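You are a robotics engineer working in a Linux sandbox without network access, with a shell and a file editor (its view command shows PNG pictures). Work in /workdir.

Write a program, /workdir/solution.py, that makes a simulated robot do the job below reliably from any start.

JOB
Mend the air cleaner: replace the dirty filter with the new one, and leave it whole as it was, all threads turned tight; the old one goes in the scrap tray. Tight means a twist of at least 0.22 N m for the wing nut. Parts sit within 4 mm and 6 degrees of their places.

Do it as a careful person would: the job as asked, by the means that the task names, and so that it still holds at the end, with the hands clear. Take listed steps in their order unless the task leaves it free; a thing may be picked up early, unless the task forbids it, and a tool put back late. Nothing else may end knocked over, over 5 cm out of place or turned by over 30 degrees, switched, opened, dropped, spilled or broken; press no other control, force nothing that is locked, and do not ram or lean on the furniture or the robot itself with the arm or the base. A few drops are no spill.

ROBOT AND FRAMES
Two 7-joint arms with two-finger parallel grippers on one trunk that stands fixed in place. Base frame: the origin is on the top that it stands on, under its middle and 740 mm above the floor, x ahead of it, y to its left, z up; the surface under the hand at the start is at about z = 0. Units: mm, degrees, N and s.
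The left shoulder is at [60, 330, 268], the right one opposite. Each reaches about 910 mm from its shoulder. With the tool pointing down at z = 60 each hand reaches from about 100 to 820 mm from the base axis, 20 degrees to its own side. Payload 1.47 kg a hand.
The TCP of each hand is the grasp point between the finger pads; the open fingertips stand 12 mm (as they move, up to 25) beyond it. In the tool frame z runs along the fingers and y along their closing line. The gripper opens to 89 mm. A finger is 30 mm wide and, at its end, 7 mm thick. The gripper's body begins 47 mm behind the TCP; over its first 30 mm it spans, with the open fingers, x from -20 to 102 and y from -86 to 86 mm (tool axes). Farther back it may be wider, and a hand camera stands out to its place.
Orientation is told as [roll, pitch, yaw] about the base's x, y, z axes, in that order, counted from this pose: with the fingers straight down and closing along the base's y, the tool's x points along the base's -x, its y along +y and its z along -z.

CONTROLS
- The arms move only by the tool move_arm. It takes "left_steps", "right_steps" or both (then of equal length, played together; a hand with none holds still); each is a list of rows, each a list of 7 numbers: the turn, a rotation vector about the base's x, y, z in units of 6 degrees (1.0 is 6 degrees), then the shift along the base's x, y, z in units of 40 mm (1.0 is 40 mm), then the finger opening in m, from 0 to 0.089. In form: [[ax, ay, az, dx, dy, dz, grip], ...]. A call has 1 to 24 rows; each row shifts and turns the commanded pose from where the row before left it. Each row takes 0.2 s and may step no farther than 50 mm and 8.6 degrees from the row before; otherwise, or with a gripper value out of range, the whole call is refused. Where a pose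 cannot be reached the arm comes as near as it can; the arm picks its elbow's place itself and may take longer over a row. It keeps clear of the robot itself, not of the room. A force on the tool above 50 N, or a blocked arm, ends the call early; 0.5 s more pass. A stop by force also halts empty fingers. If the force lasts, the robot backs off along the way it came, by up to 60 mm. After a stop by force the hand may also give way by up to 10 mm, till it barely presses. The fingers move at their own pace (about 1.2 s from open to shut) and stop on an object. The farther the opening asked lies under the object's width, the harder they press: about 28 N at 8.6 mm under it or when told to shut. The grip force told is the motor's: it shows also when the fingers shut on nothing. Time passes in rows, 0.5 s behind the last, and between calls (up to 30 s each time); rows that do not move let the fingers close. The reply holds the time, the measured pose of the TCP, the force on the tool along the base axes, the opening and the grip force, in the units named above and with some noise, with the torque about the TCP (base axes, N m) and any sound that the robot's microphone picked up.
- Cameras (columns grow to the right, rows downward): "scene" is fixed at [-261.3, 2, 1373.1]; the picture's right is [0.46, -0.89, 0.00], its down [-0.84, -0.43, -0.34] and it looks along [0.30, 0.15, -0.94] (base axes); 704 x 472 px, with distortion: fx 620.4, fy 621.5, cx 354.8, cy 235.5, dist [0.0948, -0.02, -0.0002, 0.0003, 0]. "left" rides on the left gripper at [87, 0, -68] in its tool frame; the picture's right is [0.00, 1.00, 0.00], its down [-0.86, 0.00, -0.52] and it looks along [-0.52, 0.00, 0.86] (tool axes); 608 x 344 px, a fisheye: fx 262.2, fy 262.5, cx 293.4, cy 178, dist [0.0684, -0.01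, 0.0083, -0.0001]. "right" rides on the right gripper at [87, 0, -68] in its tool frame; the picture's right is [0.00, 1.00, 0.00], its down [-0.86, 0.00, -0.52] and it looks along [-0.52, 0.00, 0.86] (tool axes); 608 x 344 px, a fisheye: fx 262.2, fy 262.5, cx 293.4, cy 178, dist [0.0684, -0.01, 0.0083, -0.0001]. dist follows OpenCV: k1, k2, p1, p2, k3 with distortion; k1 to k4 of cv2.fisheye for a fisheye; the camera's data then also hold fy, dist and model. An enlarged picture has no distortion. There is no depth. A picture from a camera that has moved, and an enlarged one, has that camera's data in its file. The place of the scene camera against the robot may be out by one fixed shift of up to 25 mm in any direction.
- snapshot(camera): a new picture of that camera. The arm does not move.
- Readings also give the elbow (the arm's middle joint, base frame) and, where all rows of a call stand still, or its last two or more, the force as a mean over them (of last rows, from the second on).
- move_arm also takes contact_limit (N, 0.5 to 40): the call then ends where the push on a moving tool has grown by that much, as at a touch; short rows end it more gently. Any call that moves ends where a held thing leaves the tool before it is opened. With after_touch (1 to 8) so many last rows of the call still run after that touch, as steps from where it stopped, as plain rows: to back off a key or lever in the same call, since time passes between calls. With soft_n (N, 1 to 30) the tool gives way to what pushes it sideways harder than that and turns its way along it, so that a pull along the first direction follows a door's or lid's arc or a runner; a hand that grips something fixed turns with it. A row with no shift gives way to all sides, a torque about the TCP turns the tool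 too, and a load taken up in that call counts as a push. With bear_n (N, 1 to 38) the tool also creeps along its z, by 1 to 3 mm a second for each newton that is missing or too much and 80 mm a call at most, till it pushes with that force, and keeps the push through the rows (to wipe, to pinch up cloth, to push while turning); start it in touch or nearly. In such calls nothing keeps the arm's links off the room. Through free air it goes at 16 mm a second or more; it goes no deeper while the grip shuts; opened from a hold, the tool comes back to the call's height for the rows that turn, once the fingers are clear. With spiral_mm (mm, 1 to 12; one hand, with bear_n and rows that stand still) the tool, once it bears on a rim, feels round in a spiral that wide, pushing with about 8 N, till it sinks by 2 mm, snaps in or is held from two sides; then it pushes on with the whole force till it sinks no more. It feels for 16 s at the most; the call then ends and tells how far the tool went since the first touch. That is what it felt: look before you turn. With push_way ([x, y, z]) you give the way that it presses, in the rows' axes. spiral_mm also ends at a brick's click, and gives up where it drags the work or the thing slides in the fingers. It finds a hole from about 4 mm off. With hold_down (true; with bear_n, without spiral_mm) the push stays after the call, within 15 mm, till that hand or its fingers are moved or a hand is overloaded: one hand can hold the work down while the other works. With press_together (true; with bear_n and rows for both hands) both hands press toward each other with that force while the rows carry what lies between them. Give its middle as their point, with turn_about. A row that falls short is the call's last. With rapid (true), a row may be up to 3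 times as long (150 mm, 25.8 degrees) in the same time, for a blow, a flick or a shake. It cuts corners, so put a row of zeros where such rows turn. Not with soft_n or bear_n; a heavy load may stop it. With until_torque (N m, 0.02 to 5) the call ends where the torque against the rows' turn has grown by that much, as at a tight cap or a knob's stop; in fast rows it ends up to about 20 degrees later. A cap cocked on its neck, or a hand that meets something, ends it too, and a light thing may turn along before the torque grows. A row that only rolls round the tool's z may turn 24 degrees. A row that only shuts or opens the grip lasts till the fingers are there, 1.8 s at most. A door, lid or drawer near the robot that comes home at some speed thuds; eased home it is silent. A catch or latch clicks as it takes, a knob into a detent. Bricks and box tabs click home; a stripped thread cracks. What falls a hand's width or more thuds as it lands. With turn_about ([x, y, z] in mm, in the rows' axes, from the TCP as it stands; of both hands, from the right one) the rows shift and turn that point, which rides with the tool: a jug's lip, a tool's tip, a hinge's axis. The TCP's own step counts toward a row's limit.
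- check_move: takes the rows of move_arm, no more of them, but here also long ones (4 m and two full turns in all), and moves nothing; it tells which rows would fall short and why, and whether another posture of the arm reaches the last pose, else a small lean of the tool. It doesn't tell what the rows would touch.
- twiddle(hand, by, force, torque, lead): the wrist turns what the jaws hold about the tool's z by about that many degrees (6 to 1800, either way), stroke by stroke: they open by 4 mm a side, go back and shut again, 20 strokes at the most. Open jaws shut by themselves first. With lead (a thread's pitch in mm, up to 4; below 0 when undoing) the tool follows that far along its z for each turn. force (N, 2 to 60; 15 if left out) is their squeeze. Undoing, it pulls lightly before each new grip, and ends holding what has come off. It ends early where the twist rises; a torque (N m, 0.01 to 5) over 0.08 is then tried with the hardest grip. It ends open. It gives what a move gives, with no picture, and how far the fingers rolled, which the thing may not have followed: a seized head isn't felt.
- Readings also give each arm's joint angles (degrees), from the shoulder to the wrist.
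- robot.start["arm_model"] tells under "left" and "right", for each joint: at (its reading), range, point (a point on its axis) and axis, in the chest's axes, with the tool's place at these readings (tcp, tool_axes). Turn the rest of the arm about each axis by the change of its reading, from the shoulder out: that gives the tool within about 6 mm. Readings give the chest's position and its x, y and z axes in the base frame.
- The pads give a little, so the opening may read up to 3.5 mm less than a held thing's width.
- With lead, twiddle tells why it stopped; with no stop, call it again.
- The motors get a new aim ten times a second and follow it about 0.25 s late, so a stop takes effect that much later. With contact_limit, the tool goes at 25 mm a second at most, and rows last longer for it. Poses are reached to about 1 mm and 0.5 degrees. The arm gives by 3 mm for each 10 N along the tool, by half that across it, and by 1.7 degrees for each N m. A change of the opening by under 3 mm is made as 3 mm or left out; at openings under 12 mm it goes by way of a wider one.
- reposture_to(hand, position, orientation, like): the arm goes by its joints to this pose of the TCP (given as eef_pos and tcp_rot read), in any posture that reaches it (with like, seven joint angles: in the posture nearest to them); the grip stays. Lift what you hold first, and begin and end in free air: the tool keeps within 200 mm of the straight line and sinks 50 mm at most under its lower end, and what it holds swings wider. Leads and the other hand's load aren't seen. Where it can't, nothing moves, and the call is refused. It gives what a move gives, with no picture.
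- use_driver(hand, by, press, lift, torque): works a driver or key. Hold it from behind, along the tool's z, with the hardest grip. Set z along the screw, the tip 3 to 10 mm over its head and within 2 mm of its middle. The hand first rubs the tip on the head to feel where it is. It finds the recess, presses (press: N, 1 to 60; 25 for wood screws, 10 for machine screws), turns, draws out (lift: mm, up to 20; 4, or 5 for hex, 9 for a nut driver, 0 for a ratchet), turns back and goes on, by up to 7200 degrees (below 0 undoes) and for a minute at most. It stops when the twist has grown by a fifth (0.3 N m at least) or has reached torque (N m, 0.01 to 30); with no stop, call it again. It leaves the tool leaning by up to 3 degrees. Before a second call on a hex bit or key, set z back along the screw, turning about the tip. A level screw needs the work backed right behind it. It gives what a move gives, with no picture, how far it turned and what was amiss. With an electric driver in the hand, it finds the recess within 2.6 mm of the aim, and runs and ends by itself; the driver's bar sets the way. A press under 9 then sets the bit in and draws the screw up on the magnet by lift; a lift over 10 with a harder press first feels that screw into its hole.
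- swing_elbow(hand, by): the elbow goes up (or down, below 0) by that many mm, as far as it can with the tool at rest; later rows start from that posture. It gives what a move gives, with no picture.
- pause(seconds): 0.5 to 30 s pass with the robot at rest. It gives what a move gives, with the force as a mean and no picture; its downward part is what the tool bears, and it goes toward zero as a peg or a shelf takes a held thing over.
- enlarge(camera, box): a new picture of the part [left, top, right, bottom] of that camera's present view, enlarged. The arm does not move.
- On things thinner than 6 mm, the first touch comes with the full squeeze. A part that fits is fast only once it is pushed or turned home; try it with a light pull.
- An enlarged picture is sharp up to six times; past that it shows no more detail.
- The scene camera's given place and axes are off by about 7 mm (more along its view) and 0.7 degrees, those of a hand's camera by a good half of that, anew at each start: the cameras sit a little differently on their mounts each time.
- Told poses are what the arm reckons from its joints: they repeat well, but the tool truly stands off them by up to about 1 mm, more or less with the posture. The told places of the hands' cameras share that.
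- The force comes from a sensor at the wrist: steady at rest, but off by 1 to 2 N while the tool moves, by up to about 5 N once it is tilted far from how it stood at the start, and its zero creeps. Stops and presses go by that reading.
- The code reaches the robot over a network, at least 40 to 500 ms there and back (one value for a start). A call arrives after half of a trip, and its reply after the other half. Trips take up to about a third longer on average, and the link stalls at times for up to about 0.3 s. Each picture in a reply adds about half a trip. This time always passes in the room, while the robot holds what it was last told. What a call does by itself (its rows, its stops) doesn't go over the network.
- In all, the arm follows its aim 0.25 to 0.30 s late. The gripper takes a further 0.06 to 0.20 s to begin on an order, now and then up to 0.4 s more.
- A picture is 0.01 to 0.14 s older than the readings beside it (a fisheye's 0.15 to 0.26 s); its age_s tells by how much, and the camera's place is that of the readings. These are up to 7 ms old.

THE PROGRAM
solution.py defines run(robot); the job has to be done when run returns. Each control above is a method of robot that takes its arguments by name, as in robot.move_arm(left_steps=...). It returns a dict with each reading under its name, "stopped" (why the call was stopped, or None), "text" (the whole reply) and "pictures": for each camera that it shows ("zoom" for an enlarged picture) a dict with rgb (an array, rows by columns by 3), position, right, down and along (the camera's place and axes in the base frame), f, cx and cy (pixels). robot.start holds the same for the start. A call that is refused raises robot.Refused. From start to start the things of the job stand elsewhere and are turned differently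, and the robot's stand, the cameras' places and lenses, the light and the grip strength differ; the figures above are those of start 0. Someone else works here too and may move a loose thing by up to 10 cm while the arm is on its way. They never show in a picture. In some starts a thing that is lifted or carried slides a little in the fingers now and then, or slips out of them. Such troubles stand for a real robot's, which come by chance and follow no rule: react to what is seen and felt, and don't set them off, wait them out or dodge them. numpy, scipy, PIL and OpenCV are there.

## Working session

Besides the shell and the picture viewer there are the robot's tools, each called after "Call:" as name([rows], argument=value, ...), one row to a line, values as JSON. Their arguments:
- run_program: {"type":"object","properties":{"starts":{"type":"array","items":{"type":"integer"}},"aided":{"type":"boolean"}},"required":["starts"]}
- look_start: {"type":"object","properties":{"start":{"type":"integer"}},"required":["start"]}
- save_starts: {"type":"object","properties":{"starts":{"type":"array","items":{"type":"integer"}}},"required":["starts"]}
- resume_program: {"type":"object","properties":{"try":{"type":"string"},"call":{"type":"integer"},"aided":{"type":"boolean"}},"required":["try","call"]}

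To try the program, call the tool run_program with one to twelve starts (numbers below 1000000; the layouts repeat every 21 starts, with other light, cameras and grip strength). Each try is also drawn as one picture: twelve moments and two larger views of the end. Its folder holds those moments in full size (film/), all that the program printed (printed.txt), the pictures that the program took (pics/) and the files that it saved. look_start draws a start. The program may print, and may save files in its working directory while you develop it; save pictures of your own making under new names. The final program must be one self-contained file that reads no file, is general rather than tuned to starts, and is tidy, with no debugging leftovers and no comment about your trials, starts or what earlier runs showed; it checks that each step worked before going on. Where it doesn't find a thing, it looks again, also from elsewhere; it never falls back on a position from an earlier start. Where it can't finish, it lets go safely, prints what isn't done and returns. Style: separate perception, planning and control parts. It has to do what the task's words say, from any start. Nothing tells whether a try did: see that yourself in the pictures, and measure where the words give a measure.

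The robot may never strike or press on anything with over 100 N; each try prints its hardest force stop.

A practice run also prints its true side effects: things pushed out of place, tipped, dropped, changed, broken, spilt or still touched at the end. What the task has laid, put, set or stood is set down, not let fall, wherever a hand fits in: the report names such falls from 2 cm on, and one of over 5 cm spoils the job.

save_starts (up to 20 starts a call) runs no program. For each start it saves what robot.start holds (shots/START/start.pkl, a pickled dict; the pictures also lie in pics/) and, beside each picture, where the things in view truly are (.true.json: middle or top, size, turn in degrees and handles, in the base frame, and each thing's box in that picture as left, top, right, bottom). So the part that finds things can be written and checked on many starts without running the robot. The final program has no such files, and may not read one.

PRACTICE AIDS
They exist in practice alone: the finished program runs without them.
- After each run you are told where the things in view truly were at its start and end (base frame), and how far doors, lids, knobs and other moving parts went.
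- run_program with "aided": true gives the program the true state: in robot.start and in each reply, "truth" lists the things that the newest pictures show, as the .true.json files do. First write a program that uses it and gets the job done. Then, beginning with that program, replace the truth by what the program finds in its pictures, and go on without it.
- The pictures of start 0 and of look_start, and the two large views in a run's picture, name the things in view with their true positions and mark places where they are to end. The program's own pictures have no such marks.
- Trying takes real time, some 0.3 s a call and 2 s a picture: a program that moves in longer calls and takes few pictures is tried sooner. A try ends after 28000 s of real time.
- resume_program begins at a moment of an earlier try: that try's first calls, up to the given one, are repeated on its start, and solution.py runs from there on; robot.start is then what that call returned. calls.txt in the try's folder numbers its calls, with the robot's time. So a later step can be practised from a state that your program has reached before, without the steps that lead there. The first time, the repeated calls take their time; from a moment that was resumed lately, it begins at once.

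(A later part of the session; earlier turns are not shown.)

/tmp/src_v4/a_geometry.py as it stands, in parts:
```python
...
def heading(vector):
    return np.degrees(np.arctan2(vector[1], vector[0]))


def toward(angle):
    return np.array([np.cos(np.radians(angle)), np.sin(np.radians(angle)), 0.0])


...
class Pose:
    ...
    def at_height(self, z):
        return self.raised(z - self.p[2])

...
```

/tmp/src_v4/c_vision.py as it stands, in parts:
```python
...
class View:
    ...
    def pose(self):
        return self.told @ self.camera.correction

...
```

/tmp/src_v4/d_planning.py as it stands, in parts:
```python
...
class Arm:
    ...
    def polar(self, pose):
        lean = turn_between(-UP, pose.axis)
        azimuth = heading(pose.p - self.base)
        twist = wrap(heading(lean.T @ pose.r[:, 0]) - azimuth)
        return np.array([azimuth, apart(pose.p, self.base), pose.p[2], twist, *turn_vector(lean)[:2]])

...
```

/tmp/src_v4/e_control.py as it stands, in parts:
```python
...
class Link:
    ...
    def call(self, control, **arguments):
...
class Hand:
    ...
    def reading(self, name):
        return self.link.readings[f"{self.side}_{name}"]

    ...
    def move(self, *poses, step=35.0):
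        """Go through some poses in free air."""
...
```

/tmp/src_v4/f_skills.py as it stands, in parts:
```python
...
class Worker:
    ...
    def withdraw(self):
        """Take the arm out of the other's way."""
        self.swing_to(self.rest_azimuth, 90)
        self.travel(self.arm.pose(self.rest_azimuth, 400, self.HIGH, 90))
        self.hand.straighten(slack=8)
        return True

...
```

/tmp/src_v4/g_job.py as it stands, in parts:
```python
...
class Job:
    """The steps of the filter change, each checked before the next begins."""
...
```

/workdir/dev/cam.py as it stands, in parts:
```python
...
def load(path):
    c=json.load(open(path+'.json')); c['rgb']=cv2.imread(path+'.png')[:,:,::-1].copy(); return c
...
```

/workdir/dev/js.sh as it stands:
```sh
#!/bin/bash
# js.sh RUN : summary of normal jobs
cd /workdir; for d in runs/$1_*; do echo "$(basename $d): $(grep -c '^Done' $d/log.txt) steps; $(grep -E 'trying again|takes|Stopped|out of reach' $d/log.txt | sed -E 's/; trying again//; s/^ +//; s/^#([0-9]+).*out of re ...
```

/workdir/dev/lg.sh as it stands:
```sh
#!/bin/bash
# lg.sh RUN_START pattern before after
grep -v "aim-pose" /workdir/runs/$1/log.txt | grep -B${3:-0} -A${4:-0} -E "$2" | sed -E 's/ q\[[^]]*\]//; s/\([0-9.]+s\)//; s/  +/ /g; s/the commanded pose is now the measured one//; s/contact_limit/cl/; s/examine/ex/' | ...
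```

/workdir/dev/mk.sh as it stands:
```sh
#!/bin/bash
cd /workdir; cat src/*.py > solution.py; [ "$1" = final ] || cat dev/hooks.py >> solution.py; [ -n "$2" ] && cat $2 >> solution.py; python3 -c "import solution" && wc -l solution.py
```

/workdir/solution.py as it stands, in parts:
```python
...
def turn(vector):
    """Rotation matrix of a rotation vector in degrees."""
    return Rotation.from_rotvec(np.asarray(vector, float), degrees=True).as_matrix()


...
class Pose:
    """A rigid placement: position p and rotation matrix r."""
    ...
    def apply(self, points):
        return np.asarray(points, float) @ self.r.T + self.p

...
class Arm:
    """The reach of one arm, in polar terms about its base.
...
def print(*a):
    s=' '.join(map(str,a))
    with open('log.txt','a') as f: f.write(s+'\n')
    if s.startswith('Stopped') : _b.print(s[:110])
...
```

```bash
cd /workdir; dev/js.sh 037; dev/lg.sh 037_start109 "Done: put the washer back" 0 75 250
```

```text
037_start102: 16 steps; the wing nut takes 0.45 N m;
037_start105: 16 steps; the new filter left the fingers;the wing nut takes 0.63 N m;
037_start106: 16 steps; the washer left the fingers;the dirty filter left the fingers;the wing nut takes 0.60 N m;
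037_start109: 13 steps; the new filter left the fingers;the fingers did not shut on the new filter as they should;the wing nut left the fingers;5 the right hand was stopped on its way;the right hand did not get where it was sent;9 the right hand was stopped on its way;Stopped: the right hand was stopped on its way. Not done: screw the wing nut tight; see that the air cleaner is whole; take the right hand away.;
Done: put the washer back.
 #391 r 13 p[299.8, 170.2, 75.8] r[0.0, 0.0, -19.3] F[-0.7, 0.4, 0.1] T0.02 g42.0 
 #392 r 1 p[300.6, 169.8, 75.4] r[0.0, 0.0, -19.4] F[-0.4, 0.2, 0.0] T0.02 g58.0 
 @394 ex wing nut: [299.3 170.1 0.2] tilt 0.0 yaw 71 q 0.73 TRUE [300.0, 170.0, 12.0] z[0.0, 24.0] tilt 0 yaw -109.0
 #395 r 2 p[299.9, 170.2, 55.1] r[0.0, 0.0, -19.4] F[-0.5, 0.1, 0.2] T0.02 g58.0 
 #396 r 12 {'cl': 4} p[299.5, 169.9, 26.4] r[0.0, 0.0, -19.4] F[-0.3, 0.3, 0.2] T0.02 g58.0 
 #397 r 1 p[299.6, 170.0, 26.8] r[0.0, 0.0, -19.4] F[-0.5, 0.3, 0.3] T0.02 g45.6 
 #398 r 3 {'cl': 12} p[299.7, 170.1, 36.9] r[0.1, 0.0, -19.4] F[-0.7, 0.5, -0.1] T0.02 g45.6 
 #399 r 12 p[157.1, 169.8, 147.5] r[0.1, -0.1, -0.3] F[-0.2, 0.3, -0.4] T0.01 g28.0 stopped in row 12 (right hand): the held thing left the tool; 
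 the wing nut left the fingers; trying again
 #400 r 3 p[157.1, 169.9, 147.4] r[0.1, 0.0, -0.3] F[-0.4, 0.3, 0.1] T0.02 g0.0 
 #401 r 6 p[156.9, 169.4, 230.2] r[0.1, 0.0, -0.3] F[-0.5, 0.1, -0.1] T0.02 g0.0 
 #402 r REPOS p[157.0, 169.7, 229.7] r[0.1, 0.0, -0.3] F[-0.3, 0.1, 0.2] T0.01 g0.0 
 #403 r 17 p[156.8, 169.7, 171.2] r[0.0, -0.1, -90.0] F[-0.6, -0.1, 0.2] T0.02 g0.0 
 #404 r 1 p[156.7, 169.9, 171.1] r[0.0, 0.0, -90.0] F[-0.3, -0.1, 0.0] T0.02 g57.6 
 @406 ex wing nut: [157.4 171.9 114.1] tilt 0.0 yaw 92 q 0.23 TRUE [207.0, 169.0, 75.0] z[68.0, 82.0] tilt 90 yaw -69.0
 #407 r 8 p[157.5, 170.8, 230.3] r[-0.1, -0.1, -126.1] F[-0.4, 0.0, -0.1] T0.02 g57.6 
 @409 sweep wing nut: [196.1 163.5 74.2] tilt 90.7 yaw 111 q 0.77 / [166.8 197.2 101.6] tilt 90.2 yaw -17 q 0.41 TRUE [207.0, 169.0, 75.0] z[68.0, 82.0] tilt 90 yaw -69.0
 #410 r 6 p[218.8, 171.5, 140.9] r[0.3, -0.1, -158.8] F[-0.3, -0.1, 0.3] T0.02 g57.6 
 @412 ex wing nut: [195.9 164. 74.4] tilt 89.4 yaw 111 q 0.80 TRUE [207.0, 169.0, 75.0] z[68.0, 82.0] tilt 90 yaw -69.0
 #413 r 2 p[219.1, 173.6, 114.3] r[-0.3, -0.1, -158.7] F[-0.4, 0.1, 0.1] T0.02 g57.6 
 #414 r 9 {'cl': 4} p[220.2, 172.4, 92.9] r[0.0, 0.1, -158.9] F[-0.5, 0.0, -0.2] T0.02 g57.6 
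 #415 r 1 p[220.1, 172.5, 93.2] r[-0.1, 0.1, -158.9] F[-0.5, 0.0, 0.0] T0.02 g46.0 
 #416 r 7 {'cl': 12} p[220.2, 172.1, 118.5] r[-0.1, 0.1, -158.9] F[-0.3, 0.0, -0.3] T0.01 g46.0 
 #417 r 24 p[315.3, -188.6, 99.4] r[-20.7, 33.3, -115.0] F[1.2, 0.9, -1.6] T0.15 g46.0 
 #418 r 9 p[391.5, -303.5, 57.3] r[-0.1, 60.4, -79.9] F[1.9, 1.2, -2.4] T0.31 g46.0 
 #419 r REPOS p[374.3, -290.2, 63.1] r[-0.3, 59.5, -76.1] F[2.0, 1.3, -1.9] T0.33 g46.0 stops so far: 1 | stopped (right hand): the arm was blocked (forearm on something outside); 
 #420 r REPOS p[375.6, -291.5, 66.1] r[0.2, 58.5, -75.1] F[2.0, 1.1, -2.1] T0.31 g46.0 hardest press of base, trunk or arm so far: 41 N | stops so far: 2 | stopped (right hand): the arm was blocked (forearm on something outside); 
 #421 r REPOS p[377.5, -293.8, 67.9] r[0.7, 57.3, -74.5] F[1.9, 1.3, -2.0] T0.31 g46.0 hardest press of base, trunk or arm so far: 45 N | stops so far: 3 | stopped (right hand): the arm was blocked (forearm on something outside); 
 #422 r REPOS p[378.4, -295.4, 69.1] r[0.9, 56.7, -74.0] F[1.9, 1.1, -2.1] T0.3 g46.0 hardest press of base, trunk or arm so far: 45 N | stops so far: 4 | stopped (right hand): the arm was blocked (forearm on something outside); 
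 #423 r REPOS p[378.8, -296.8, 70.8] r[1.2, 56.0, -73.4] F[2.0, 1.0, -2.0] T0.3 g46.0 hardest press of base, trunk or arm so far: 45 N | stops so far: 5 | stopped (right hand): the arm was blocked (forearm on something outside); 
 #424 r REPOS p[379.1, -298.2, 72.7] r[1.4, 55.4, -72.8] F[1.8, 1.0, -1.9] T0.28 g46.0 hardest press of base, trunk or arm so far: 45 N | stops so far: 6 | stopped (right hand): the arm was blocked (forearm on something outside); 
 #425 r REPOS p[380.0, -299.6, 74.7] r[1.9, 54.7, -72.1] F[1.7, 1.2, -2.0] T0.27 g46.0 hardest press of base, trunk or arm so far: 45 N | stops so far: 7 | stopped (right hand): the arm was blocked (forearm on something outside); 
 #426 r REPOS p[380.6, -300.7, 76.7] r[1.9, 54.2, -71.9] F[1.9, 1.1, -2.0] T0.28 g46.0 hardest press of base, trunk or arm so far: 45 N | stops so far: 8 | stopped (right hand): the arm was blocked (forearm on something outside); 
 @428 ex_held wing nut: [ 380.9 -300.9 46.6] tilt 35.7 yaw -164 q 0.77 TRUE [379.0, -294.0, 56.0] z[42.0, 71.0] tilt 36 yaw 16.0
 #429 r 1 p[380.9, -302.3, 75.1] r[2.3, 53.8, -69.9] F[1.8, 1.1, -2.1] T0.29 g46.0 hardest press of base, trunk or arm so far: 45 N | stops so far: 9 | stopped in row 1 (right hand): the arm was blocked; 
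 the right hand was stopped on its way; trying again
 #430 r 3 p[380.9, -302.3, 75.1] r[2.2, 53.8, -69.9] F[1.9, 1.1, -2.1] T0.28 g46.0 hardest press of base, trunk or arm so far: 45 N | stops so far: 9
 #431 r 2 p[380.6, -302.5, 95.1] r[2.2, 53.9, -70.0] F[1.9, 1.1, -1.9] T0.29 g46.0 hardest press of base, trunk or arm so far: 45 N | stops so far: 9
 #432 r 4 p[389.2, -303.1, 92.3] r[2.1, 56.3, -74.1] F[1.8, 1.3, -2.2] T0.29 g46.0 hardest press of base, trunk or arm so far: 47 N | stops so far: 10 | stopped in row 3 (right hand): the arm was blocked (forearm on something outside); 
 the right hand was stopped on its way; trying again
 #433 r 3 p[389.3, -303.2, 92.3] r[2.1, 56.3, -74.1] F[1.9, 1.2, -2.1] T0.3 g46.0 hardest press of base, trunk or arm so far: 47 N | stops so far: 10
 #434 r 2 p[389.3, -302.3, 111.6] r[2.1, 56.5, -74.2] F[1.8, 1.2, -2.2] T0.29 g46.0 hardest press of base, trunk or arm so far: 47 N | stops so far: 10
 #435 r 4 p[391.3, -303.3, 107.7] r[1.2, 58.8, -77.7] F[1.9, 1.3, -2.2] T0.31 g46.0 hardest press of base, trunk or arm so far: 47 N | stops so far: 11 | stopped in row 3 (right hand): the arm was blocked (forearm on something outside); 
 the right hand was stopped on its way; trying again
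 #436 r 3 p[391.3, -303.4, 107.7] r[1.2, 58.8, -77.7] F[2.0, 1.4, -2.1] T0.32 g46.0 stops so far: 11
 #437 r 2 p[391.7, -303.2, 127.2] r[1.2, 58.7, -77.7] F[1.9, 1.2, -2.1] T0.3 g46.0 stops so far: 11
 #438 r 4 p[392.3, -306.6, 84.1] r[0.6, 59.1, -78.9] F[2.0, 1.4, -2.2] T0.32 g46.0 hardest press of base, trunk or arm so far: 47 N | stops so far: 12 | stopped in row 4 (right hand): the arm was blocked (forearm on something outside); 
 the right hand was stopped on its way; trying again
 #439 r 3 p[392.4, -306.8, 84.3] r[0.6, 59.1, -78.9] F[1.9, 1.5, -2.1] T0.31 g46.0 stops so far: 12
 #440 r 2 p[392.3, -306.7, 103.5] r[0.6, 59.1, -78.9] F[1.9, 1.5, -2.4] T0.3 g46.0 stops so far: 12
 #441 r 3 p[392.1, -306.9, 61.6] r[0.7, 58.8, -78.8] F[1.8, 1.3, -2.2] T0.3 g46.0 hardest press of base, trunk or arm so far: 48 N | stops so far: 13 | stopped in row 3 (right hand): the arm was blocked (forearm on something outside); 
 the right hand was stopped on its way; trying again
 #442 r 3 p[392.1, -306.9, 61.7] r[0.7, 58.8, -78.8] F[1.9, 1.4, -2.2] T0.29 g46.0 stops so far: 13
 #443 r 2 p[392.4, -307.1, 81.6] r[0.7, 58.8, -78.8] F[1.8, 1.3, -2.3] T0.28 g46.0 stops so far: 13
 #444 r 2 p[390.8, -302.7, 57.2] r[0.4, 59.8, -79.1] F[1.9, 1.3, -2.2] T0.31 g46.0 stops so far: 13
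 #445 r REPOS p[391.0, -302.3, 61.9] r[1.2, 58.5, -77.5] F[1.9, 1.3, -2.1] T0.3 g46.0 hardest press of base, trunk or arm so far: 48 N | stops so far: 14 | stopped (right hand): the arm was blocked (forearm on something outside); 
 #446 r REPOS p[392.3, -304.1, 64.4] r[2.1, 57.4, -76.2] F[1.7, 1.4, -2.1] T0.27 g46.0 hardest press of base, trunk or arm so far: 48 N | stops so far: 15 | stopped (right hand): the arm was blocked (forearm on something outside); 
 #447 r REPOS p[392.4, -305.4, 66.4] r[2.2, 56.5, -75.6] F[1.9, 1.2, -2.1] T0.3 g46.0 hardest press of base, trunk or arm so far: 48 N | stops so far: 16 | stopped (right hand): the arm was blocked (forearm on something outside); 
 #448 r REPOS p[392.4, -306.3, 69.0] r[2.3, 55.8, -75.1] F[1.8, 1.2, -2.0] T0.29 g46.0 hardest press of base, trunk or arm so far: 48 N | stops so far: 17 | stopped (right hand): the arm was blocked (forearm on something outside); 
 #449 r REPOS p[394.1, -308.9, 72.4] r[2.9, 54.4, -74.1] F[1.8, 1.3, -2.0] T0.28 g46.0 hardest press of base, trunk or arm so far: 60 N | stops so far: 18 | stopped (right hand): the arm was blocked (forearm on something outside); 
 #450 r REPOS p[395.4, -310.0, 75.0] r[3.0, 53.6, -73.9] F[1.8, 1.1, -2.0] T0.27 g46.0 hardest press of base, trunk or arm so far: 60 N | stops so far: 19 | stopped (right hand): the arm was blocked (forearm on something outside); 
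 #451 r REPOS p[396.0, -311.7, 76.5] r[3.2, 52.8, -73.4] F[1.9, 1.2, -2.1] T0.27 g46.0 hardest press of base, trunk or arm so far: 60 N | stops so far: 20 | stopped (right hand): the arm was blocked (forearm on something outside); 
 #452 r REPOS p[396.4, -313.5, 78.7] r[3.3, 52.0, -73.1] F[1.8, 1.0, -1.9] T0.26 g46.0 hardest press of base, trunk or arm so far: 60 N | stops so far: 21 | stopped (right hand): the arm was blocked (forearm on something outside); 
 @454 ex_held wing nut: [ 397.1 -315. 48.9] tilt 38.1 yaw -166 q 0.75 TRUE [396.0, -307.0, 58.0] z[44.0, 73.0] tilt 38 yaw 14.0
 #455 r 1 p[397.9, -317.4, 74.9] r[3.1, 51.5, -70.6] F[1.8, 1.2, -1.8] T0.28 g46.0 hardest press of base, trunk or arm so far: 60 N | stops so far: 21
 the right hand did not get where it was sent; trying again
 #456 r 3 p[398.3, -317.5, 75.1] r[3.2, 51.4, -70.6] F[1.8, 1.1, -2.0] T0.27 g46.0 hardest press of base, trunk or arm so far: 60 N | stops so far: 21
 #457 r 2 p[396.6, -312.8, 94.7] r[3.3, 52.1, -70.2] F[1.7, 1.1, -2.2] T0.26 g46.0 hardest press of base, trunk or arm so far: 60 N | stops so far: 21
 #458 r 3 p[393.9, -311.9, 89.3] r[2.7, 53.6, -69.7] F[1.9, 1.0, -2.0] T0.28 g46.0 hardest press of base, trunk or arm so far: 60 N | stops so far: 22 | stopped in row 3 (right hand): the arm was blocked (forearm on something outside); 
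 the right hand was stopped on its way; trying again
 #459 r 3 p[393.9, -312.0, 89.3] r[2.7, 53.6, -69.6] F[1.9, 1.0, -1.8] T0.28 g46.0 stops so far: 22
 #460 r 2 p[393.4, -312.2, 109.8] r[2.7, 53.6, -69.6] F[1.8, 1.0, -2.1] T0.27 g46.0 stops so far: 22
 #461 r 3 p[391.2, -305.5, 96.9] r[0.3, 58.8, -69.8] F[2.0, 1.2, -2.0] T0.31 g46.0 hardest press of base, trunk or arm so far: 60 N | stops so far: 23 | stopped in row 3 (right hand): the arm was blocked (forearm on something outside); 
 the right hand was stopped on its way; trying again
 #462 r 3 p[391.1, -305.4, 97.0] r[0.3, 58.8, -69.8] F[2.0, 1.2, -2.0] T0.32 g46.0 hardest press of base, trunk or arm so far: 60 N | stops so far: 23
```

```bash
cd /workdir; cat dev/lg.sh; for s in 102 105 106; do echo "== $s"; dev/lg.sh 037_start$s "trying again" 7 1 230; done
```

```text
#!/bin/bash
# lg.sh RUN_START pattern before after
grep -v "aim-pose" /workdir/runs/$1/log.txt | grep -B${3:-0} -A${4:-0} -E "$2" | sed -E 's/ q\[[^]]*\]//; s/\([0-9.]+s\)//; s/  +/ /g; s/the commanded pose is now the measured one//; s/contact_limit/cl/; s/examine/ex/' | cut -c1-${5:-200}
== 102
== 105
 #286 l 3 p[133.3, 550.0, 131.1] r[-0.1, 0.4, -20.1] F[-0.1, 0.8, -0.5] T-0.01 g34.3 
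 @288 ex new filter: [114.7 496.4 0.3] tilt 0.0 yaw 5 q 0.76 TRUE [114.0, 497.0, 25.0] z[0.0, 50.0] tilt 0 yaw -4.0
 #289 l 4 p[130.1, 552.1, 82.2] r[0.3, -0.1, -15.2] F[0.2, 0.8, -0.1] T-0.01 g34.3 
 #290 l 12 {'cl': 4} p[130.2, 552.0, 54.8] r[0.3, -0.1, -15.2] F[0.7, 0.6, 0.3] T-0.01 g34.3 
 #291 l 1 p[130.1, 551.9, 54.6] r[0.3, -0.1, -15.2] F[0.7, 0.2, -0.1] T-0.02 g24.8 
 #292 l 3 {'cl': 12} p[130.0, 551.7, 64.9] r[0.5, -0.1, -15.2] F[-0.1, 1.0, -1.8] T-0.02 g24.4 
 #293 l 24 p[174.8, 533.2, 84.4] r[0.1, 0.0, -27.2] F[0.3, 0.6, -0.5] T-0.01 g0.0 stopped in row 6 (left hand): the held thing left the tool; 
 the new filter left the fingers; trying again
 #294 l 3 p[174.8, 533.2, 84.8] r[0.1, -0.1, -27.1] F[0.4, 0.8, -0.5] T-0.02 g0.0 
== 106
 #183 r 1 p[156.9, 169.9, 156.0] r[0.1, -0.1, 0.0] F[-0.3, 0.1, 0.2] T0.0 g41.5 
 @185 ex washer: [155.8 170.7 87.3] tilt 0.0 yaw 2 q 0.70 TRUE [157.0, 170.0, 91.0] z[86.0, 95.0] tilt 0 yaw -89.0
 #186 r 2 p[156.9, 170.6, 127.1] r[-0.1, -0.1, 1.8] F[0.0, 0.1, -0.3] T0.0 g41.5 
 #187 r 6 {'cl': 4} p[156.9, 170.6, 113.2] r[0.0, -0.1, 1.7] F[0.0, 0.1, 0.1] T0.01 g41.5 
 #188 r 1 p[156.9, 170.6, 113.6] r[0.0, -0.1, 1.7] F[0.1, -0.6, 0.4] T0.01 g24.7 
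 #189 r 8 {'cl': 12} p[156.3, 170.4, 142.2] r[0.0, -0.1, 1.7] F[0.0, 0.6, -0.3] T-0.01 g24.7 
 #190 r 14 p[300.8, 68.1, 42.6] r[-0.4, -0.1, -19.9] F[0.1, -0.4, -0.4] T-0.01 g0.0 stopped in row 14 (right hand): the held thing left the tool; 
 the washer left the fingers; trying again
 #191 r 3 p[301.1, 68.3, 42.7] r[-0.3, -0.1, -19.8] F[0.0, 0.4, -0.3] T0.0 g0.0 
--
 #233 r 13 p[210.1, 150.1, 145.4] r[0.0, -0.2, -110.1] F[0.1, -0.1, -0.3] T0.0 g61.7 
 #234 r 1 p[210.3, 149.9, 145.6] r[0.0, -0.2, -110.1] F[0.2, 0.1, -0.7] T0.0 g34.8 
 @236 ex dirty filter: [156.5 170.5 14.8] tilt 0.0 yaw 3 q 0.81 TRUE [157.0, 170.0, 40.0] z[15.0, 65.0] tilt 0 yaw -90.0
 #237 r 4 p[207.1, 143.5, 97.1] r[-0.2, -0.2, -117.5] F[-0.5, -0.3, 0.4] T0.01 g34.8 
 #238 r 12 {'cl': 4} p[207.6, 143.2, 68.5] r[-0.1, -0.3, -117.5] F[-0.2, -0.3, -0.1] T0.0 g34.8 
 #239 r 1 p[207.4, 143.4, 68.9] r[0.3, 0.0, -117.5] F[0.1, -0.6, -0.4] T0.02 g24.5 
 #240 r 24 {'cl': 12} p[207.0, 143.8, 95.5] r[0.0, 0.0, -117.5] F[-0.3, 0.1, -0.3] T0.0 g0.0 stopped in row 7 (right hand): the held thing left the tool; 
 the dirty filter left the fingers; trying again
 #241 r 3 p[206.9, 143.8, 95.5] r[0.0, -0.1, -117.5] F[-0.4, 0.0, -0.3] T0.0 g0.0 
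```

View /workdir/runs/037_start109/film.png

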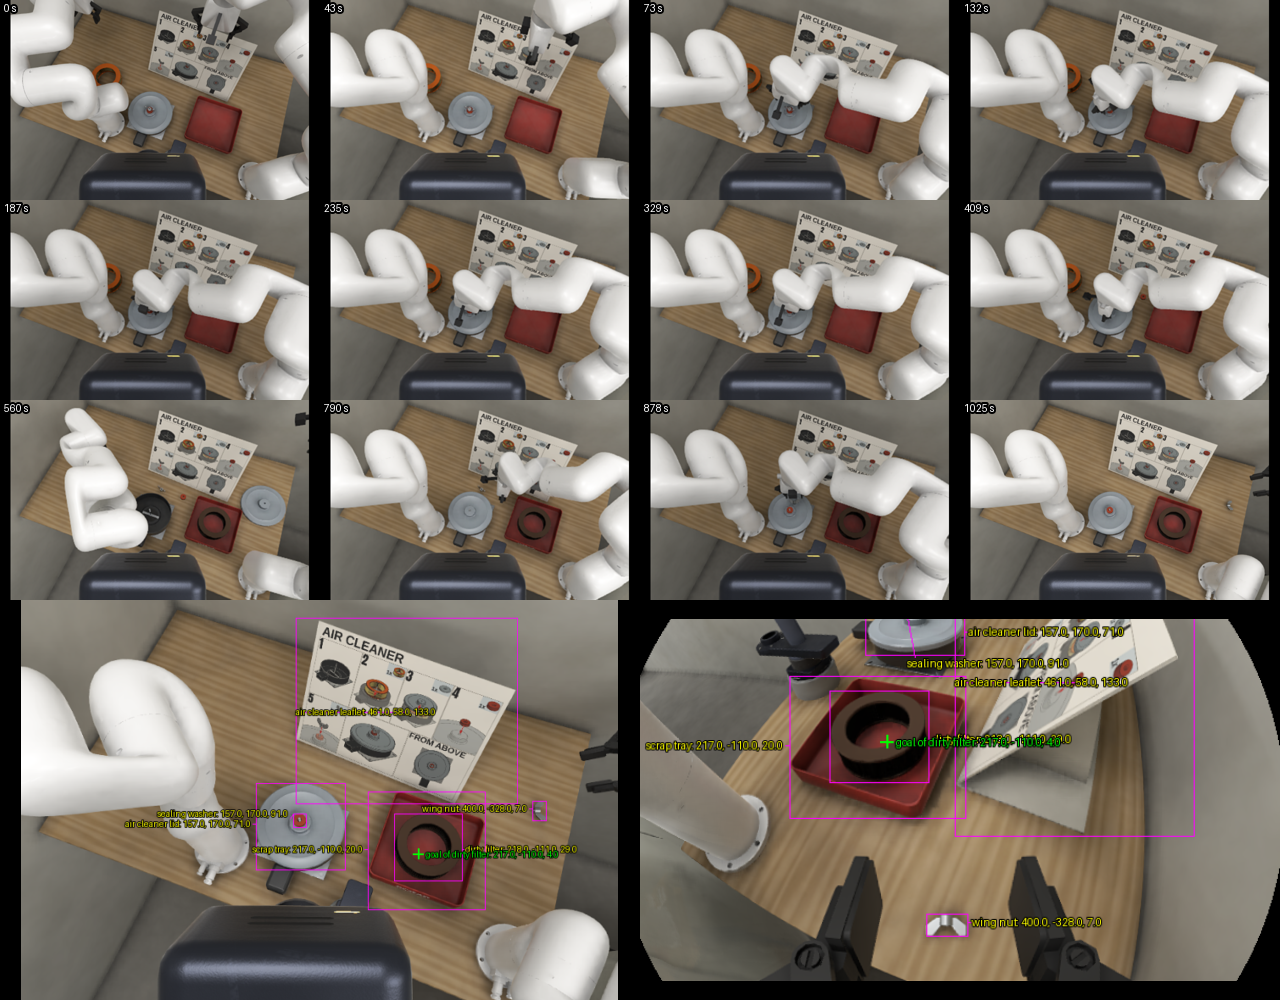

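```bash
cd /workdir; grep -v aim-pose runs/037_start109/log.txt | grep -E "^ +#(41[4-9]|42[0-9]|43[0-5]|44[4-9]) " | sed -E 's/ F\[[^]]*\] T[-0-9.]+//' | cut -c1-170; grep -E "parking" runs/037_start109/log.txt; grep -l "blocked" runs/*/log.txt; python3 - <<'E'
import pickle
d=pickle.load(open('/workdir/shots/4/start.pkl','rb'))
import pprint; pprint.pprint(d['arm_model']['right'],width=200)
E
```

```text
      #414 r 9 {'contact_limit': 4} p[220.2, 172.4, 92.9] r[0.0, 0.1, -158.9] g57.6 q[77, 21, -4, 114, 2, 46, 50] 
      #415 r 1  p[220.1, 172.5, 93.2] r[-0.1, 0.1, -158.9] g46.0 q[77, 20, -4, 114, 2, 46, 50] 
      #416 r 7 {'contact_limit': 12} p[220.2, 172.1, 118.5] r[-0.1, 0.1, -158.9] g46.0 q[76, 18, -4, 113, 2, 49, 50] 
      #417 r 24  p[315.3, -188.6, 99.4] r[-20.7, 33.3, -115.0] g46.0 q[60, -33, -59, 166, 18, 36, -81] 
      #418 r 9  p[391.5, -303.5, 57.3] r[-0.1, 60.4, -79.9] g46.0 q[88, -50, -115, 137, 5, 56, -125] 
      #419 r REPOS  p[374.3, -290.2, 63.1] r[-0.3, 59.5, -76.1] g46.0 q[82, -60, -109, 140, -10, 58, -114] stops so far: 1 | stopped (right hand): the arm was blocked (fo
      #420 r REPOS  p[375.6, -291.5, 66.1] r[0.2, 58.5, -75.1] g46.0 q[82, -60, -108, 139, -11, 59, -112] hardest press of base, trunk or arm so far: 41 N | stops so far:
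      #421 r REPOS  p[377.5, -293.8, 67.9] r[0.7, 57.3, -74.5] g46.0 q[81, -61, -107, 139, -13, 59, -111] hardest press of base, trunk or arm so far: 45 N | stops so far:
      #422 r REPOS  p[378.4, -295.4, 69.1] r[0.9, 56.7, -74.0] g46.0 q[81, -61, -106, 139, -14, 59, -110] hardest press of base, trunk or arm so far: 45 N | stops so far:
      #423 r REPOS  p[378.8, -296.8, 70.8] r[1.2, 56.0, -73.4] g46.0 q[80, -62, -106, 139, -15, 60, -110] hardest press of base, trunk or arm so far: 45 N | stops so far:
      #424 r REPOS  p[379.1, -298.2, 72.7] r[1.4, 55.4, -72.8] g46.0 q[80, -62, -105, 139, -16, 60, -109] hardest press of base, trunk or arm so far: 45 N | stops so far:
      #425 r REPOS  p[380.0, -299.6, 74.7] r[1.9, 54.7, -72.1] g46.0 q[80, -62, -104, 139, -17, 60, -109] hardest press of base, trunk or arm so far: 45 N | stops so far:
      #426 r REPOS  p[380.6, -300.7, 76.7] r[1.9, 54.2, -71.9] g46.0 q[80, -62, -104, 139, -17, 61, -108] hardest press of base, trunk or arm so far: 45 N | stops so far:
      #429 r 1  p[380.9, -302.3, 75.1] r[2.3, 53.8, -69.9] g46.0 q[81, -62, -104, 138, -18, 62, -109] hardest press of base, trunk or arm so far: 45 N | stops so far: 9 |
      #430 r 3  p[380.9, -302.3, 75.1] r[2.2, 53.8, -69.9] g46.0 q[81, -62, -104, 138, -18, 62, -109] hardest press of base, trunk or arm so far: 45 N | stops so far: 9
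      #431 r 2  p[380.6, -302.5, 95.1] r[2.2, 53.9, -70.0] g46.0 q[79, -62, -100, 138, -16, 64, -108] hardest press of base, trunk or arm so far: 45 N | stops so far: 9
      #432 r 4  p[389.2, -303.1, 92.3] r[2.1, 56.3, -74.1] g46.0 q[78, -63, -102, 138, -15, 62, -107] hardest press of base, trunk or arm so far: 47 N | stops so far: 10 
      #433 r 3  p[389.3, -303.2, 92.3] r[2.1, 56.3, -74.1] g46.0 q[78, -63, -102, 138, -15, 62, -107] hardest press of base, trunk or arm so far: 47 N | stops so far: 10
      #434 r 2  p[389.3, -302.3, 111.6] r[2.1, 56.5, -74.2] g46.0 q[77, -63, -99, 138, -13, 64, -106] hardest press of base, trunk or arm so far: 47 N | stops so far: 10
      #435 r 4  p[391.3, -303.3, 107.7] r[1.2, 58.8, -77.7] g46.0 q[77, -61, -101, 138, -9, 62, -108] hardest press of base, trunk or arm so far: 47 N | stops so far: 11 
      #444 r 2  p[390.8, -302.7, 57.2] r[0.4, 59.8, -79.1] g46.0 q[83, -59, -111, 138, -7, 56, -116] stops so far: 13
      #445 r REPOS  p[391.0, -302.3, 61.9] r[1.2, 58.5, -77.5] g46.0 q[82, -60, -109, 138, -10, 57, -114] hardest press of base, trunk or arm so far: 48 N | stops so far:
      #446 r REPOS  p[392.3, -304.1, 64.4] r[2.1, 57.4, -76.2] g46.0 q[82, -61, -108, 138, -11, 57, -112] hardest press of base, trunk or arm so far: 48 N | stops so far:
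      #447 r REPOS  p[392.4, -305.4, 66.4] r[2.2, 56.5, -75.6] g46.0 q[81, -61, -107, 138, -13, 58, -111] hardest press of base, trunk or arm so far: 48 N | stops so far:
      #448 r REPOS  p[392.4, -306.3, 69.0] r[2.3, 55.8, -75.1] g46.0 q[81, -61, -106, 138, -14, 58, -110] hardest press of base, trunk or arm so far: 48 N | stops so far:
      #449 r REPOS  p[394.1, -308.9, 72.4] r[2.9, 54.4, -74.1] g46.0 q[80, -62, -105, 138, -16, 59, -109] hardest press of base, trunk or arm so far: 60 N | stops so far:
   far corner [620. 720.] parking {'lid': [390.0, -300.0], 'wing nut': [300.0, 170.0], 'washer': [300.0, 60.0]}
runs/037_start109/log.txt
{'at': [45.33, 5.19, 4.49, 96.52, -0.35, 78.35, -130.07],
 'axis': [[0.0, 0.0, 1.0], [-0.7112, 0.703, 0.0], [0.0635, 0.0643, 0.9959], [-0.7638, 0.6454, 0.0071], [0.6309, 0.7489, -0.2026], [-0.7646, 0.6445, 0.0011], [-0.0014, 0.0002, -1.0]],
 'point': [[60.0, -330.0, 0.0], [60.0, -330.0, 0.0], [78.6, -311.2, 291.8], [112.3, -271.2, 287.1], [339.0, -3.0, 293.6], [339.0, -3.0, 293.6], [387.8, 55.1, 196.6]],
 'range': [[-175.0, 175.0], [-116.0, 118.0], [-175.0, 175.0], [-3.0, 181.0], [-175.0, 175.0], [-95.0, 178.0], [-175.0, 175.0]],
 'slides': [False, False, False, False, False, False, False],
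 'tcp': [387.6, 55.1, 46.8],
 'tool_axes': [[-1.0, 0.0009, 0.0014], [0.0009, 1.0, 0.0002], [-0.0014, 0.0002, -1.0]]}
```

```bash
cd /workdir; cat > /tmp/k.py <<'E'
import sys; sys.path.insert(0,'/workdir')
import pickle,numpy as np
from solution import *
np.set_printoptions(precision=0,suppress=True)
d=pickle.load(open('/workdir/shots/4/start.pkl','rb'))
arm=Arm(d,'right')
def pts(q):
    q=np.array(q,float); T=Pose(np.zeros(3)); out=[]
    for p,R in zip(arm.pivots,turn(arm.axes*(q-arm.zero)[:,None])):
        out.append(T.apply(p)); T=T@Pose(p-R@p,R)
    return np.array(out+[T.apply(arm.tool.p)])
if __name__=='__main__':
  for q in ([60,-33,-59,166,18,36,-81],[88,-50,-115,137,5,56,-125],[82,-60,-109,140,-10,58,-114],[80,-62,-104,139,-17,61,-108],[77,-63,-99,138,-13,64,-106],[78,-63,-102,138,-15,62,-107]):
    print(q,*pts(q)[[2,3,4,6,7]])
E
python3 /tmp/k.py; python3 dev/m.py runs/037_start109 0-40 c=3 w=500; ls runs/037_start109/pics | head -30
```

```text
runs/037_start109 9
000_left.json
000_left.png
000_right.json
000_right.png
000_scene.json
000_scene.png
015_right.json
015_right.png
019_right.json
019_right.png
023_right.json
023_right.png
027_right.json
027_right.png
033_zoom.json
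033_zoom.png
037_zoom.json
037_zoom.png
041_zoom.json
041_zoom.png
045_zoom.json
045_zoom.png
050_zoom.json
050_zoom.png
067_zoom.json
067_zoom.png
197_zoom.json
197_zoom.png
208_zoom.json
208_zoom.png
```

View /workdir/dev/v.png

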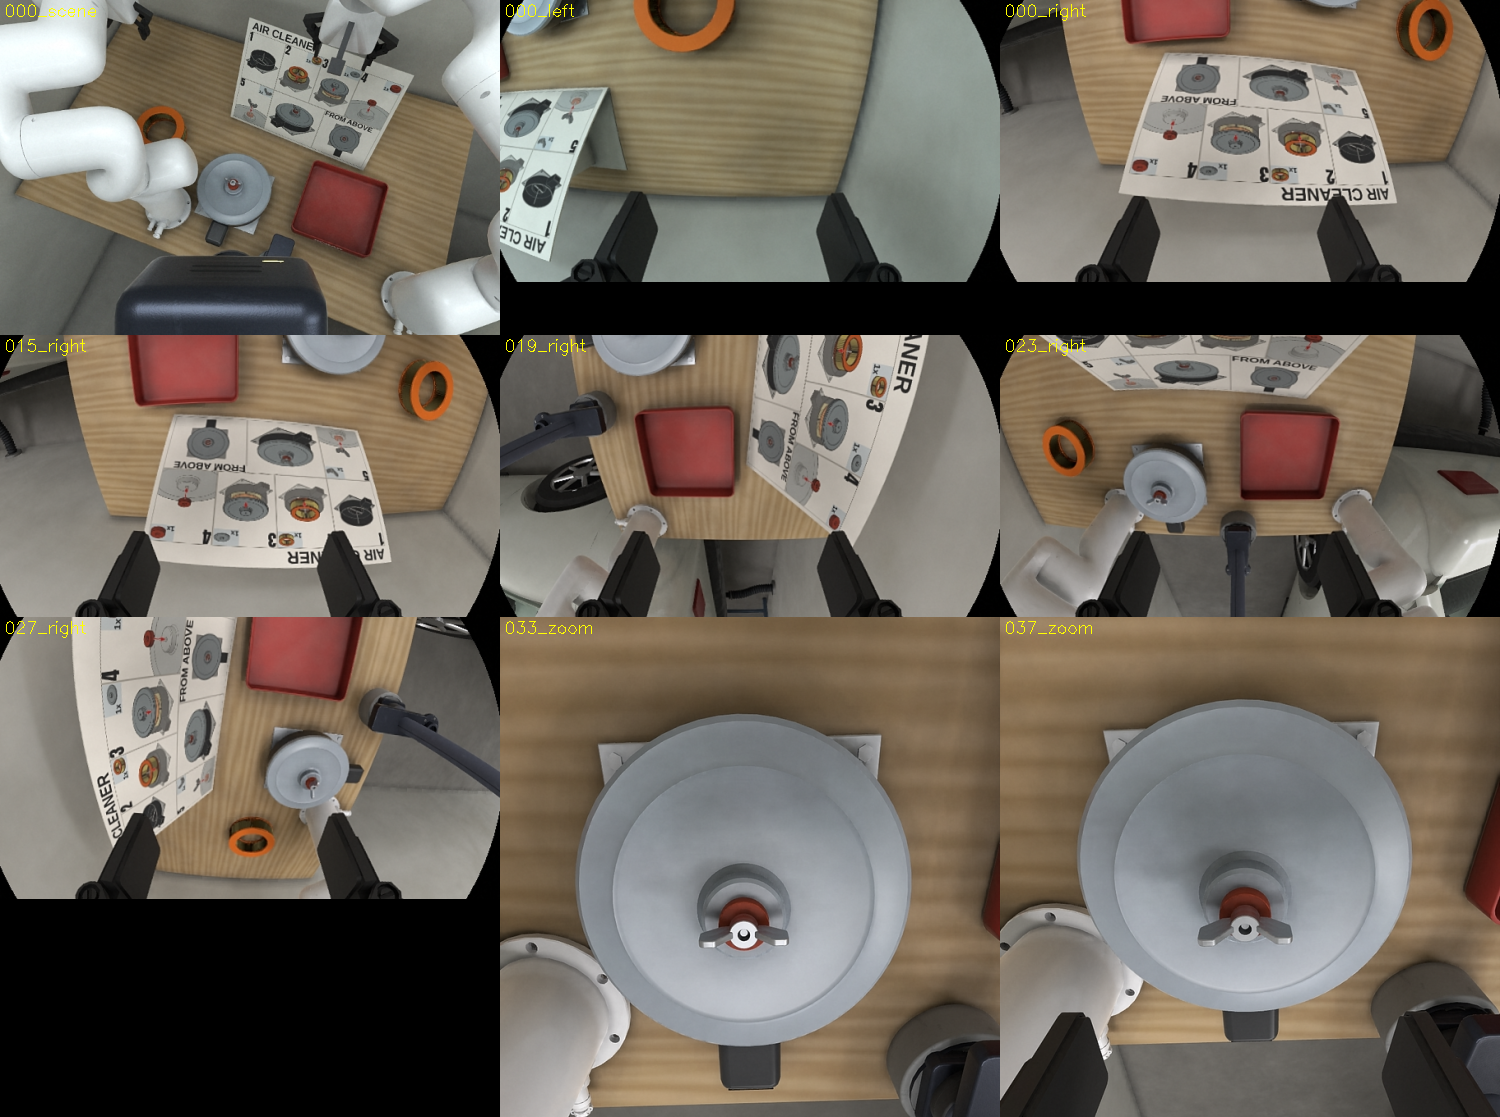

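```bash
cd /workdir; rm -f log.txt; sed -i 's/^from solution import \*/from solution import *\nfrom builtins import print/' /tmp/k.py; python3 /tmp/k.py; cat > dev/sw.py <<'E'
import sys,re,glob
sys.path.insert(0,'/tmp'); from k import *
# elbow extremes over logged runs
for f in sorted(glob.glob(f'/workdir/runs/{sys.argv[1]}*/log.txt')):
    out={}
    for side in 'rl':
        Q=[(int(m[1]),eval(m[2])) for m in re.finditer(r'#(\d+) '+side+r' .*? q(\[[^]]*\])',open(f).read())]
        if not Q: continue
        n,q=max(Q,key=lambda x:abs(x[1][2])); out[side]=(n,q)
        if side=='r':
            E=np.array([pts(q)[3] for _,q in Q]); i=E[:,1].argmin(); out['ymin']=(Q[i][0],E[i])
    print(f.split('/')[-2],out)
E
python3 dev/sw.py 033; python3 dev/sw.py 037
```

```text
[60, -33, -59, 166, 18, 36, -81] [ -20. -468.  514.] [  31. -471.  528.] [ 267. -332.  310.] [ 332. -279.  219.] [ 318. -187.  102.]
[88, -50, -115, 137, 5, 56, -125] [  52. -554.  456.] [  99. -570.  439.] [ 365. -507.  218.] [ 416. -436.  132.] [ 395. -308.   57.]
[82, -60, -109, 140, -10, 58, -114] [  25. -581.  414.] [  73. -597.  400.] [ 354. -496.  215.] [ 404. -413.  139.] [ 371. -288.   63.]
[80, -62, -104, 139, -17, 61, -108] [  15. -585.  405.] [  64. -600.  394.] [ 361. -498.  236.] [ 412. -415.  162.] [ 377. -298.   74.]
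[77, -63, -99, 138, -13, 64, -106] [   1. -585.  401.] [  51. -600.  394.] [ 363. -507.  262.] [ 417. -421.  193.] [ 386. -299.  112.]
[78, -63, -102, 138, -15, 62, -107] [   6. -585.  401.] [  55. -601.  391.] [ 361. -509.  246.] [ 416. -425.  175.] [ 386. -304.   91.]
033_start13 {'r': (21, [38, 9, 44, 99, -7, 74, 85]), 'ymin': (558, array([ 192., -575.,  373.])), 'l': (5, [-72, -25, -51, 102, -19, 95, 108])}
033_start19 {'r': (260, [78, -28, -53, 102, -22, 96, -69]), 'ymin': (554, array([ 184., -578.,  378.])), 'l': (319, [-49, -43, -56, 100, -36, 104, 123])}
033_start20 {'r': (261, [98, -46, -56, 100, -38, 106, -55]), 'ymin': (538, array([ 143., -583.,  400.])), 'l': (269, [-70, -57, 57, 160, 48, 69, 55])}
033_start21 {'r': (261, [76, -28, -52, 102, -22, 95, -70]), 'ymin': (531, array([ 134., -584.,  405.])), 'l': (316, [-29, -64, -50, 97, -53, 121, 138])}
033_start22 {'r': (541, [117, -64, -49, 97, -54, 123, -41]), 'ymin': (540, array([ 152., -583.,  396.])), 'l': (310, [-52, -39, -57, 100, -33, 102, 120])}
033_start23 {'r': (262, [80, -30, -54, 101, -24, 97, -68]), 'ymin': (551, array([ 184., -578.,  378.])), 'l': (270, [-83, -39, 58, 153, 39, 57, 57])}
033_start24 {'r': (554, [106, -52, -55, 98, -44, 112, -49]), 'ymin': (553, array([  89., -574.,  436.])), 'l': (5, [-55, -37, -56, 101, -31, 101, 118])}
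033_start25 {'r': (559, [36, 20, 46, 116, -18, 51, -87]), 'ymin': (609, array([ 202., -572.,  369.])), 'l': (273, [-83, -50, 55, 159, 44, 64, 56])}
033_start26 {'r': (554, [104, -52, -55, 99, -43, 111, -50]), 'ymin': (553, array([  81., -575.,  436.])), 'l': (5, [-55, -37, -56, 100, -31, 101, 119])}
033_start27 {'r': (247, [66, -22, -48, 102, -16, 94, -74]), 'ymin': (533, array([ 188., -575.,  378.])), 'l': (255, [-92, -27, 71, 142, 32, 53, 64])}
033_start28 {'r': (544, [111, -59, -52, 98, -49, 117, -44]), 'ymin': (543, array([ 121., -583.,  414.])), 'l': (5, [-70, -27, -52, 102, -20, 95, 109])}
033_start29 {'r': (260, [81, -30, -54, 102, -25, 97, -67]), 'ymin': (259, array([   3., -531.,  481.])), 'l': (5, [-51, -41, -57, 100, -34, 103, 121])}
037_start102 {'r': (534, [114, -62, -51, 97, -52, 120, -43]), 'ymin': (533, array([ 133., -581.,  410.])), 'l': (321, [-52, -40, -57, 100, -33, 103, 121])}
037_start105 {'r': (261, [80, -30, -54, 101, -24, 97, -68]), 'ymin': (554, array([ 147., -582.,  400.])), 'l': (329, [-53, -39, -57, 100, -32, 102, 120])}
037_start106 {'r': (548, [113, -60, -52, 97, -50, 118, -44]), 'ymin': (547, array([ 129., -583.,  410.])), 'l': (334, [-52, -40, -56, 100, -33, 102, 121])}
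037_start109 {'r': (418, [88, -50, -115, 137, 5, 56, -125]), 'ymin': (461, array([  83., -603.,  385.])), 'l': (5, [-54, -38, -57, 100, -31, 101, 119])}
```

```bash
cd /workdir; grep -l swing_elbow dev/*.py runs/*/solution.py | head -20; grep -n swing_elbow dev/*.py | head; grep -v aim-pose runs/037_start106/log.txt | grep -E "^ +#(54[0-9]|55[0-9]) " | sed -E 's/ F\[[^]]*\] T[-0-9.]+//' | cut -c1-150; grep -v aim-pose runs/037_start106/log.txt | grep -E -A12 "Done: put the dirty" | sed -E 's/ F\[[^]]*\] T[-0-9.]+//' | cut -c1-150
```

```text
dev/e9.py
runs/011_start0/solution.py
dev/e9.py:4:    r=W.call('swing_elbow',hand='right',by=100); R.show(); print(r['right_elbow'],r['text'][-400:])
dev/e9.py:6:    r=W.call('swing_elbow',hand='right',by=100); R.show(); print(r['right_elbow'])
dev/e9.py:8:    r=W.call('swing_elbow',hand='right',by=100); R.show(); print(r['right_elbow'])
      #541 r 6  p[156.6, 170.4, 171.9] r[-0.2, 0.0, 145.4] g58.1 q[70, 11, 10, 113, -2, 56, 115] 
      #544 r 3  p[156.3, 170.3, 249.6] r[-0.1, 0.0, 145.0] g58.1 q[69, 7, 10, 105, -1, 68, 115] 
      #545 r 13  p[109.8, -74.9, 399.9] r[-0.2, -0.1, 144.9] g58.1 q[71, -40, 4, 123, 3, 97, 110] 
      #546 r 24  p[292.9, -212.3, 399.3] r[-0.2, 0.1, -123.5] g58.1 q[92, -54, -31, 120, -26, 108, 8] 
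      #547 r 10  p[319.6, -307.2, 399.8] r[-0.1, 0.2, -85.8] g58.1 q[99, -70, -33, 117, -38, 122, -31] 
      #548 r 7  p[458.3, -295.4, 400.0] r[-0.2, -0.3, -84.8] g58.1 q[113, -60, -52, 97, -50, 118, -44] 
      #549 r REPOS  p[459.0, -294.9, 399.8] r[0.1, 0.1, -85.0] g58.1 q[38, -16, -27, 103, -7, 91, -84] 
      #550 r REPOS  p[458.1, -294.7, 399.9] r[0.1, 0.1, -84.9] g58.1 q[8, -14, -2, 103, 0, 90, -90] 
Done: put the dirty filter in the scrap tray.
      #272 r 4  p[260.3, -72.0, 250.1] r[-0.2, -0.4, -48.3] g34.8 q[69, -30, -14, 140, -8, 70, -72] 
      #273 r 7  p[220.1, -124.6, 399.8] r[-0.2, -0.4, -48.3] g34.8 q[69, -40, -10, 122, -7, 98, -71] 
      #274 r 16  p[319.8, -307.0, 400.3] r[-0.4, -0.1, -84.8] g34.8 q[52, -47, -25, 121, -18, 102, -65] 
      #275 r 8  p[459.5, -295.2, 400.1] r[-0.4, -0.1, -84.8] g34.8 q[61, -20, -44, 102, -14, 93, -77] 
      #276 r REPOS  p[459.8, -295.2, 400.0] r[-0.4, 0.1, -84.7] g34.8 q[27, -14, -19, 102, -4, 91, -86] 
      #277 r REPOS  p[459.7, -295.1, 399.9] r[-0.4, 0.1, -84.6] g34.8 q[6, -13, 0, 102, 0, 91, -90] 
Done: make room for the left hand.
      #278 l 7  p[-139.4, 496.8, 399.6] r[0.2, -0.3, 49.9] g88.8 q[-133, -40, -4, 123, -2, 97, 93] 
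      #279 l 24  p[154.5, 571.4, 399.6] r[0.0, -0.1, -21.5] g88.8 q[-102, -43, 19, 122, 13, 100, 72] 
      #280 l 8  p[244.0, 513.7, 399.5] r[0.2, 0.0, -45.2] g88.8 q[-91, -47, 24, 122, 18, 102, 65] 
      #283 l 9  p[250.8, 541.1, 130.6] r[-0.2, -0.4, -40.3] g88.8 q[-91, -39, 45, 160, 33, 56, 66] 
      #284 l REPOS  p[250.7, 541.8, 131.0] r[0.2, -0.1, -39.9] g88.8 q[-66, -31, 19, 161, 13, 49, 82] 
```

```bash
cd /workdir; cat > dev/x6.py <<'E'


def run(robot):
    job=Job(robot); R=job.right; h=R.hand; a=R.arm
    job.left.withdraw()
    def show(t,r=None):
        e=np.array(h.reading('elbow')); az=heading(h.pose.p-a.base)
        _b.print(t,'t',round(h.link.readings['clock'],1),h.pose.p.round(1),np.round(h.reading('joint angles')),'elbow',e.round(),'side',round((e-a.base)@toward(az+90)),(r or {}).get('stopped'),'' if r is None else r['text'].split('\n')[-1][:150])
    def swing(by=300):
        r=h.link.call('swing_elbow',hand='right',by=by); show('  swing',r); print(r['text'])
    def go(*p):
        f=a.polar(h.aim); l=np.r_[p,np.zeros(6-len(p))]; h.move(*[a.pose(*(f+(l-f)*s)) for s in np.linspace(0,1,9)[1:]]); show('go '+str(p))
    h.move(h.aim.at_height(400)); show('start')
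    go(70,400,400,90); swing(); go(70,280,400,90); swing()
    go(45,280,400,90); swing(); go(20,280,400,90); swing(); go(5,280,400,90); swing()
    go(5,280,400,20); swing(); go(5,280,400,-50); swing(); go(5,330,200,-50); swing()
    go(5,330,200,0); swing(); go(5,330,200,0,0,30); swing(); go(5,330,200,0,0,60); swing(); go(5,330,200,0,0,0); swing()
    go(40,300,300,0); go(75,480,200,0); swing(); go(75,480,200,100); swing(); go(75,480,200,-80); swing()
E
dev/mk.sh dev dev/x6.py
```

```text
1670 solution.py
```

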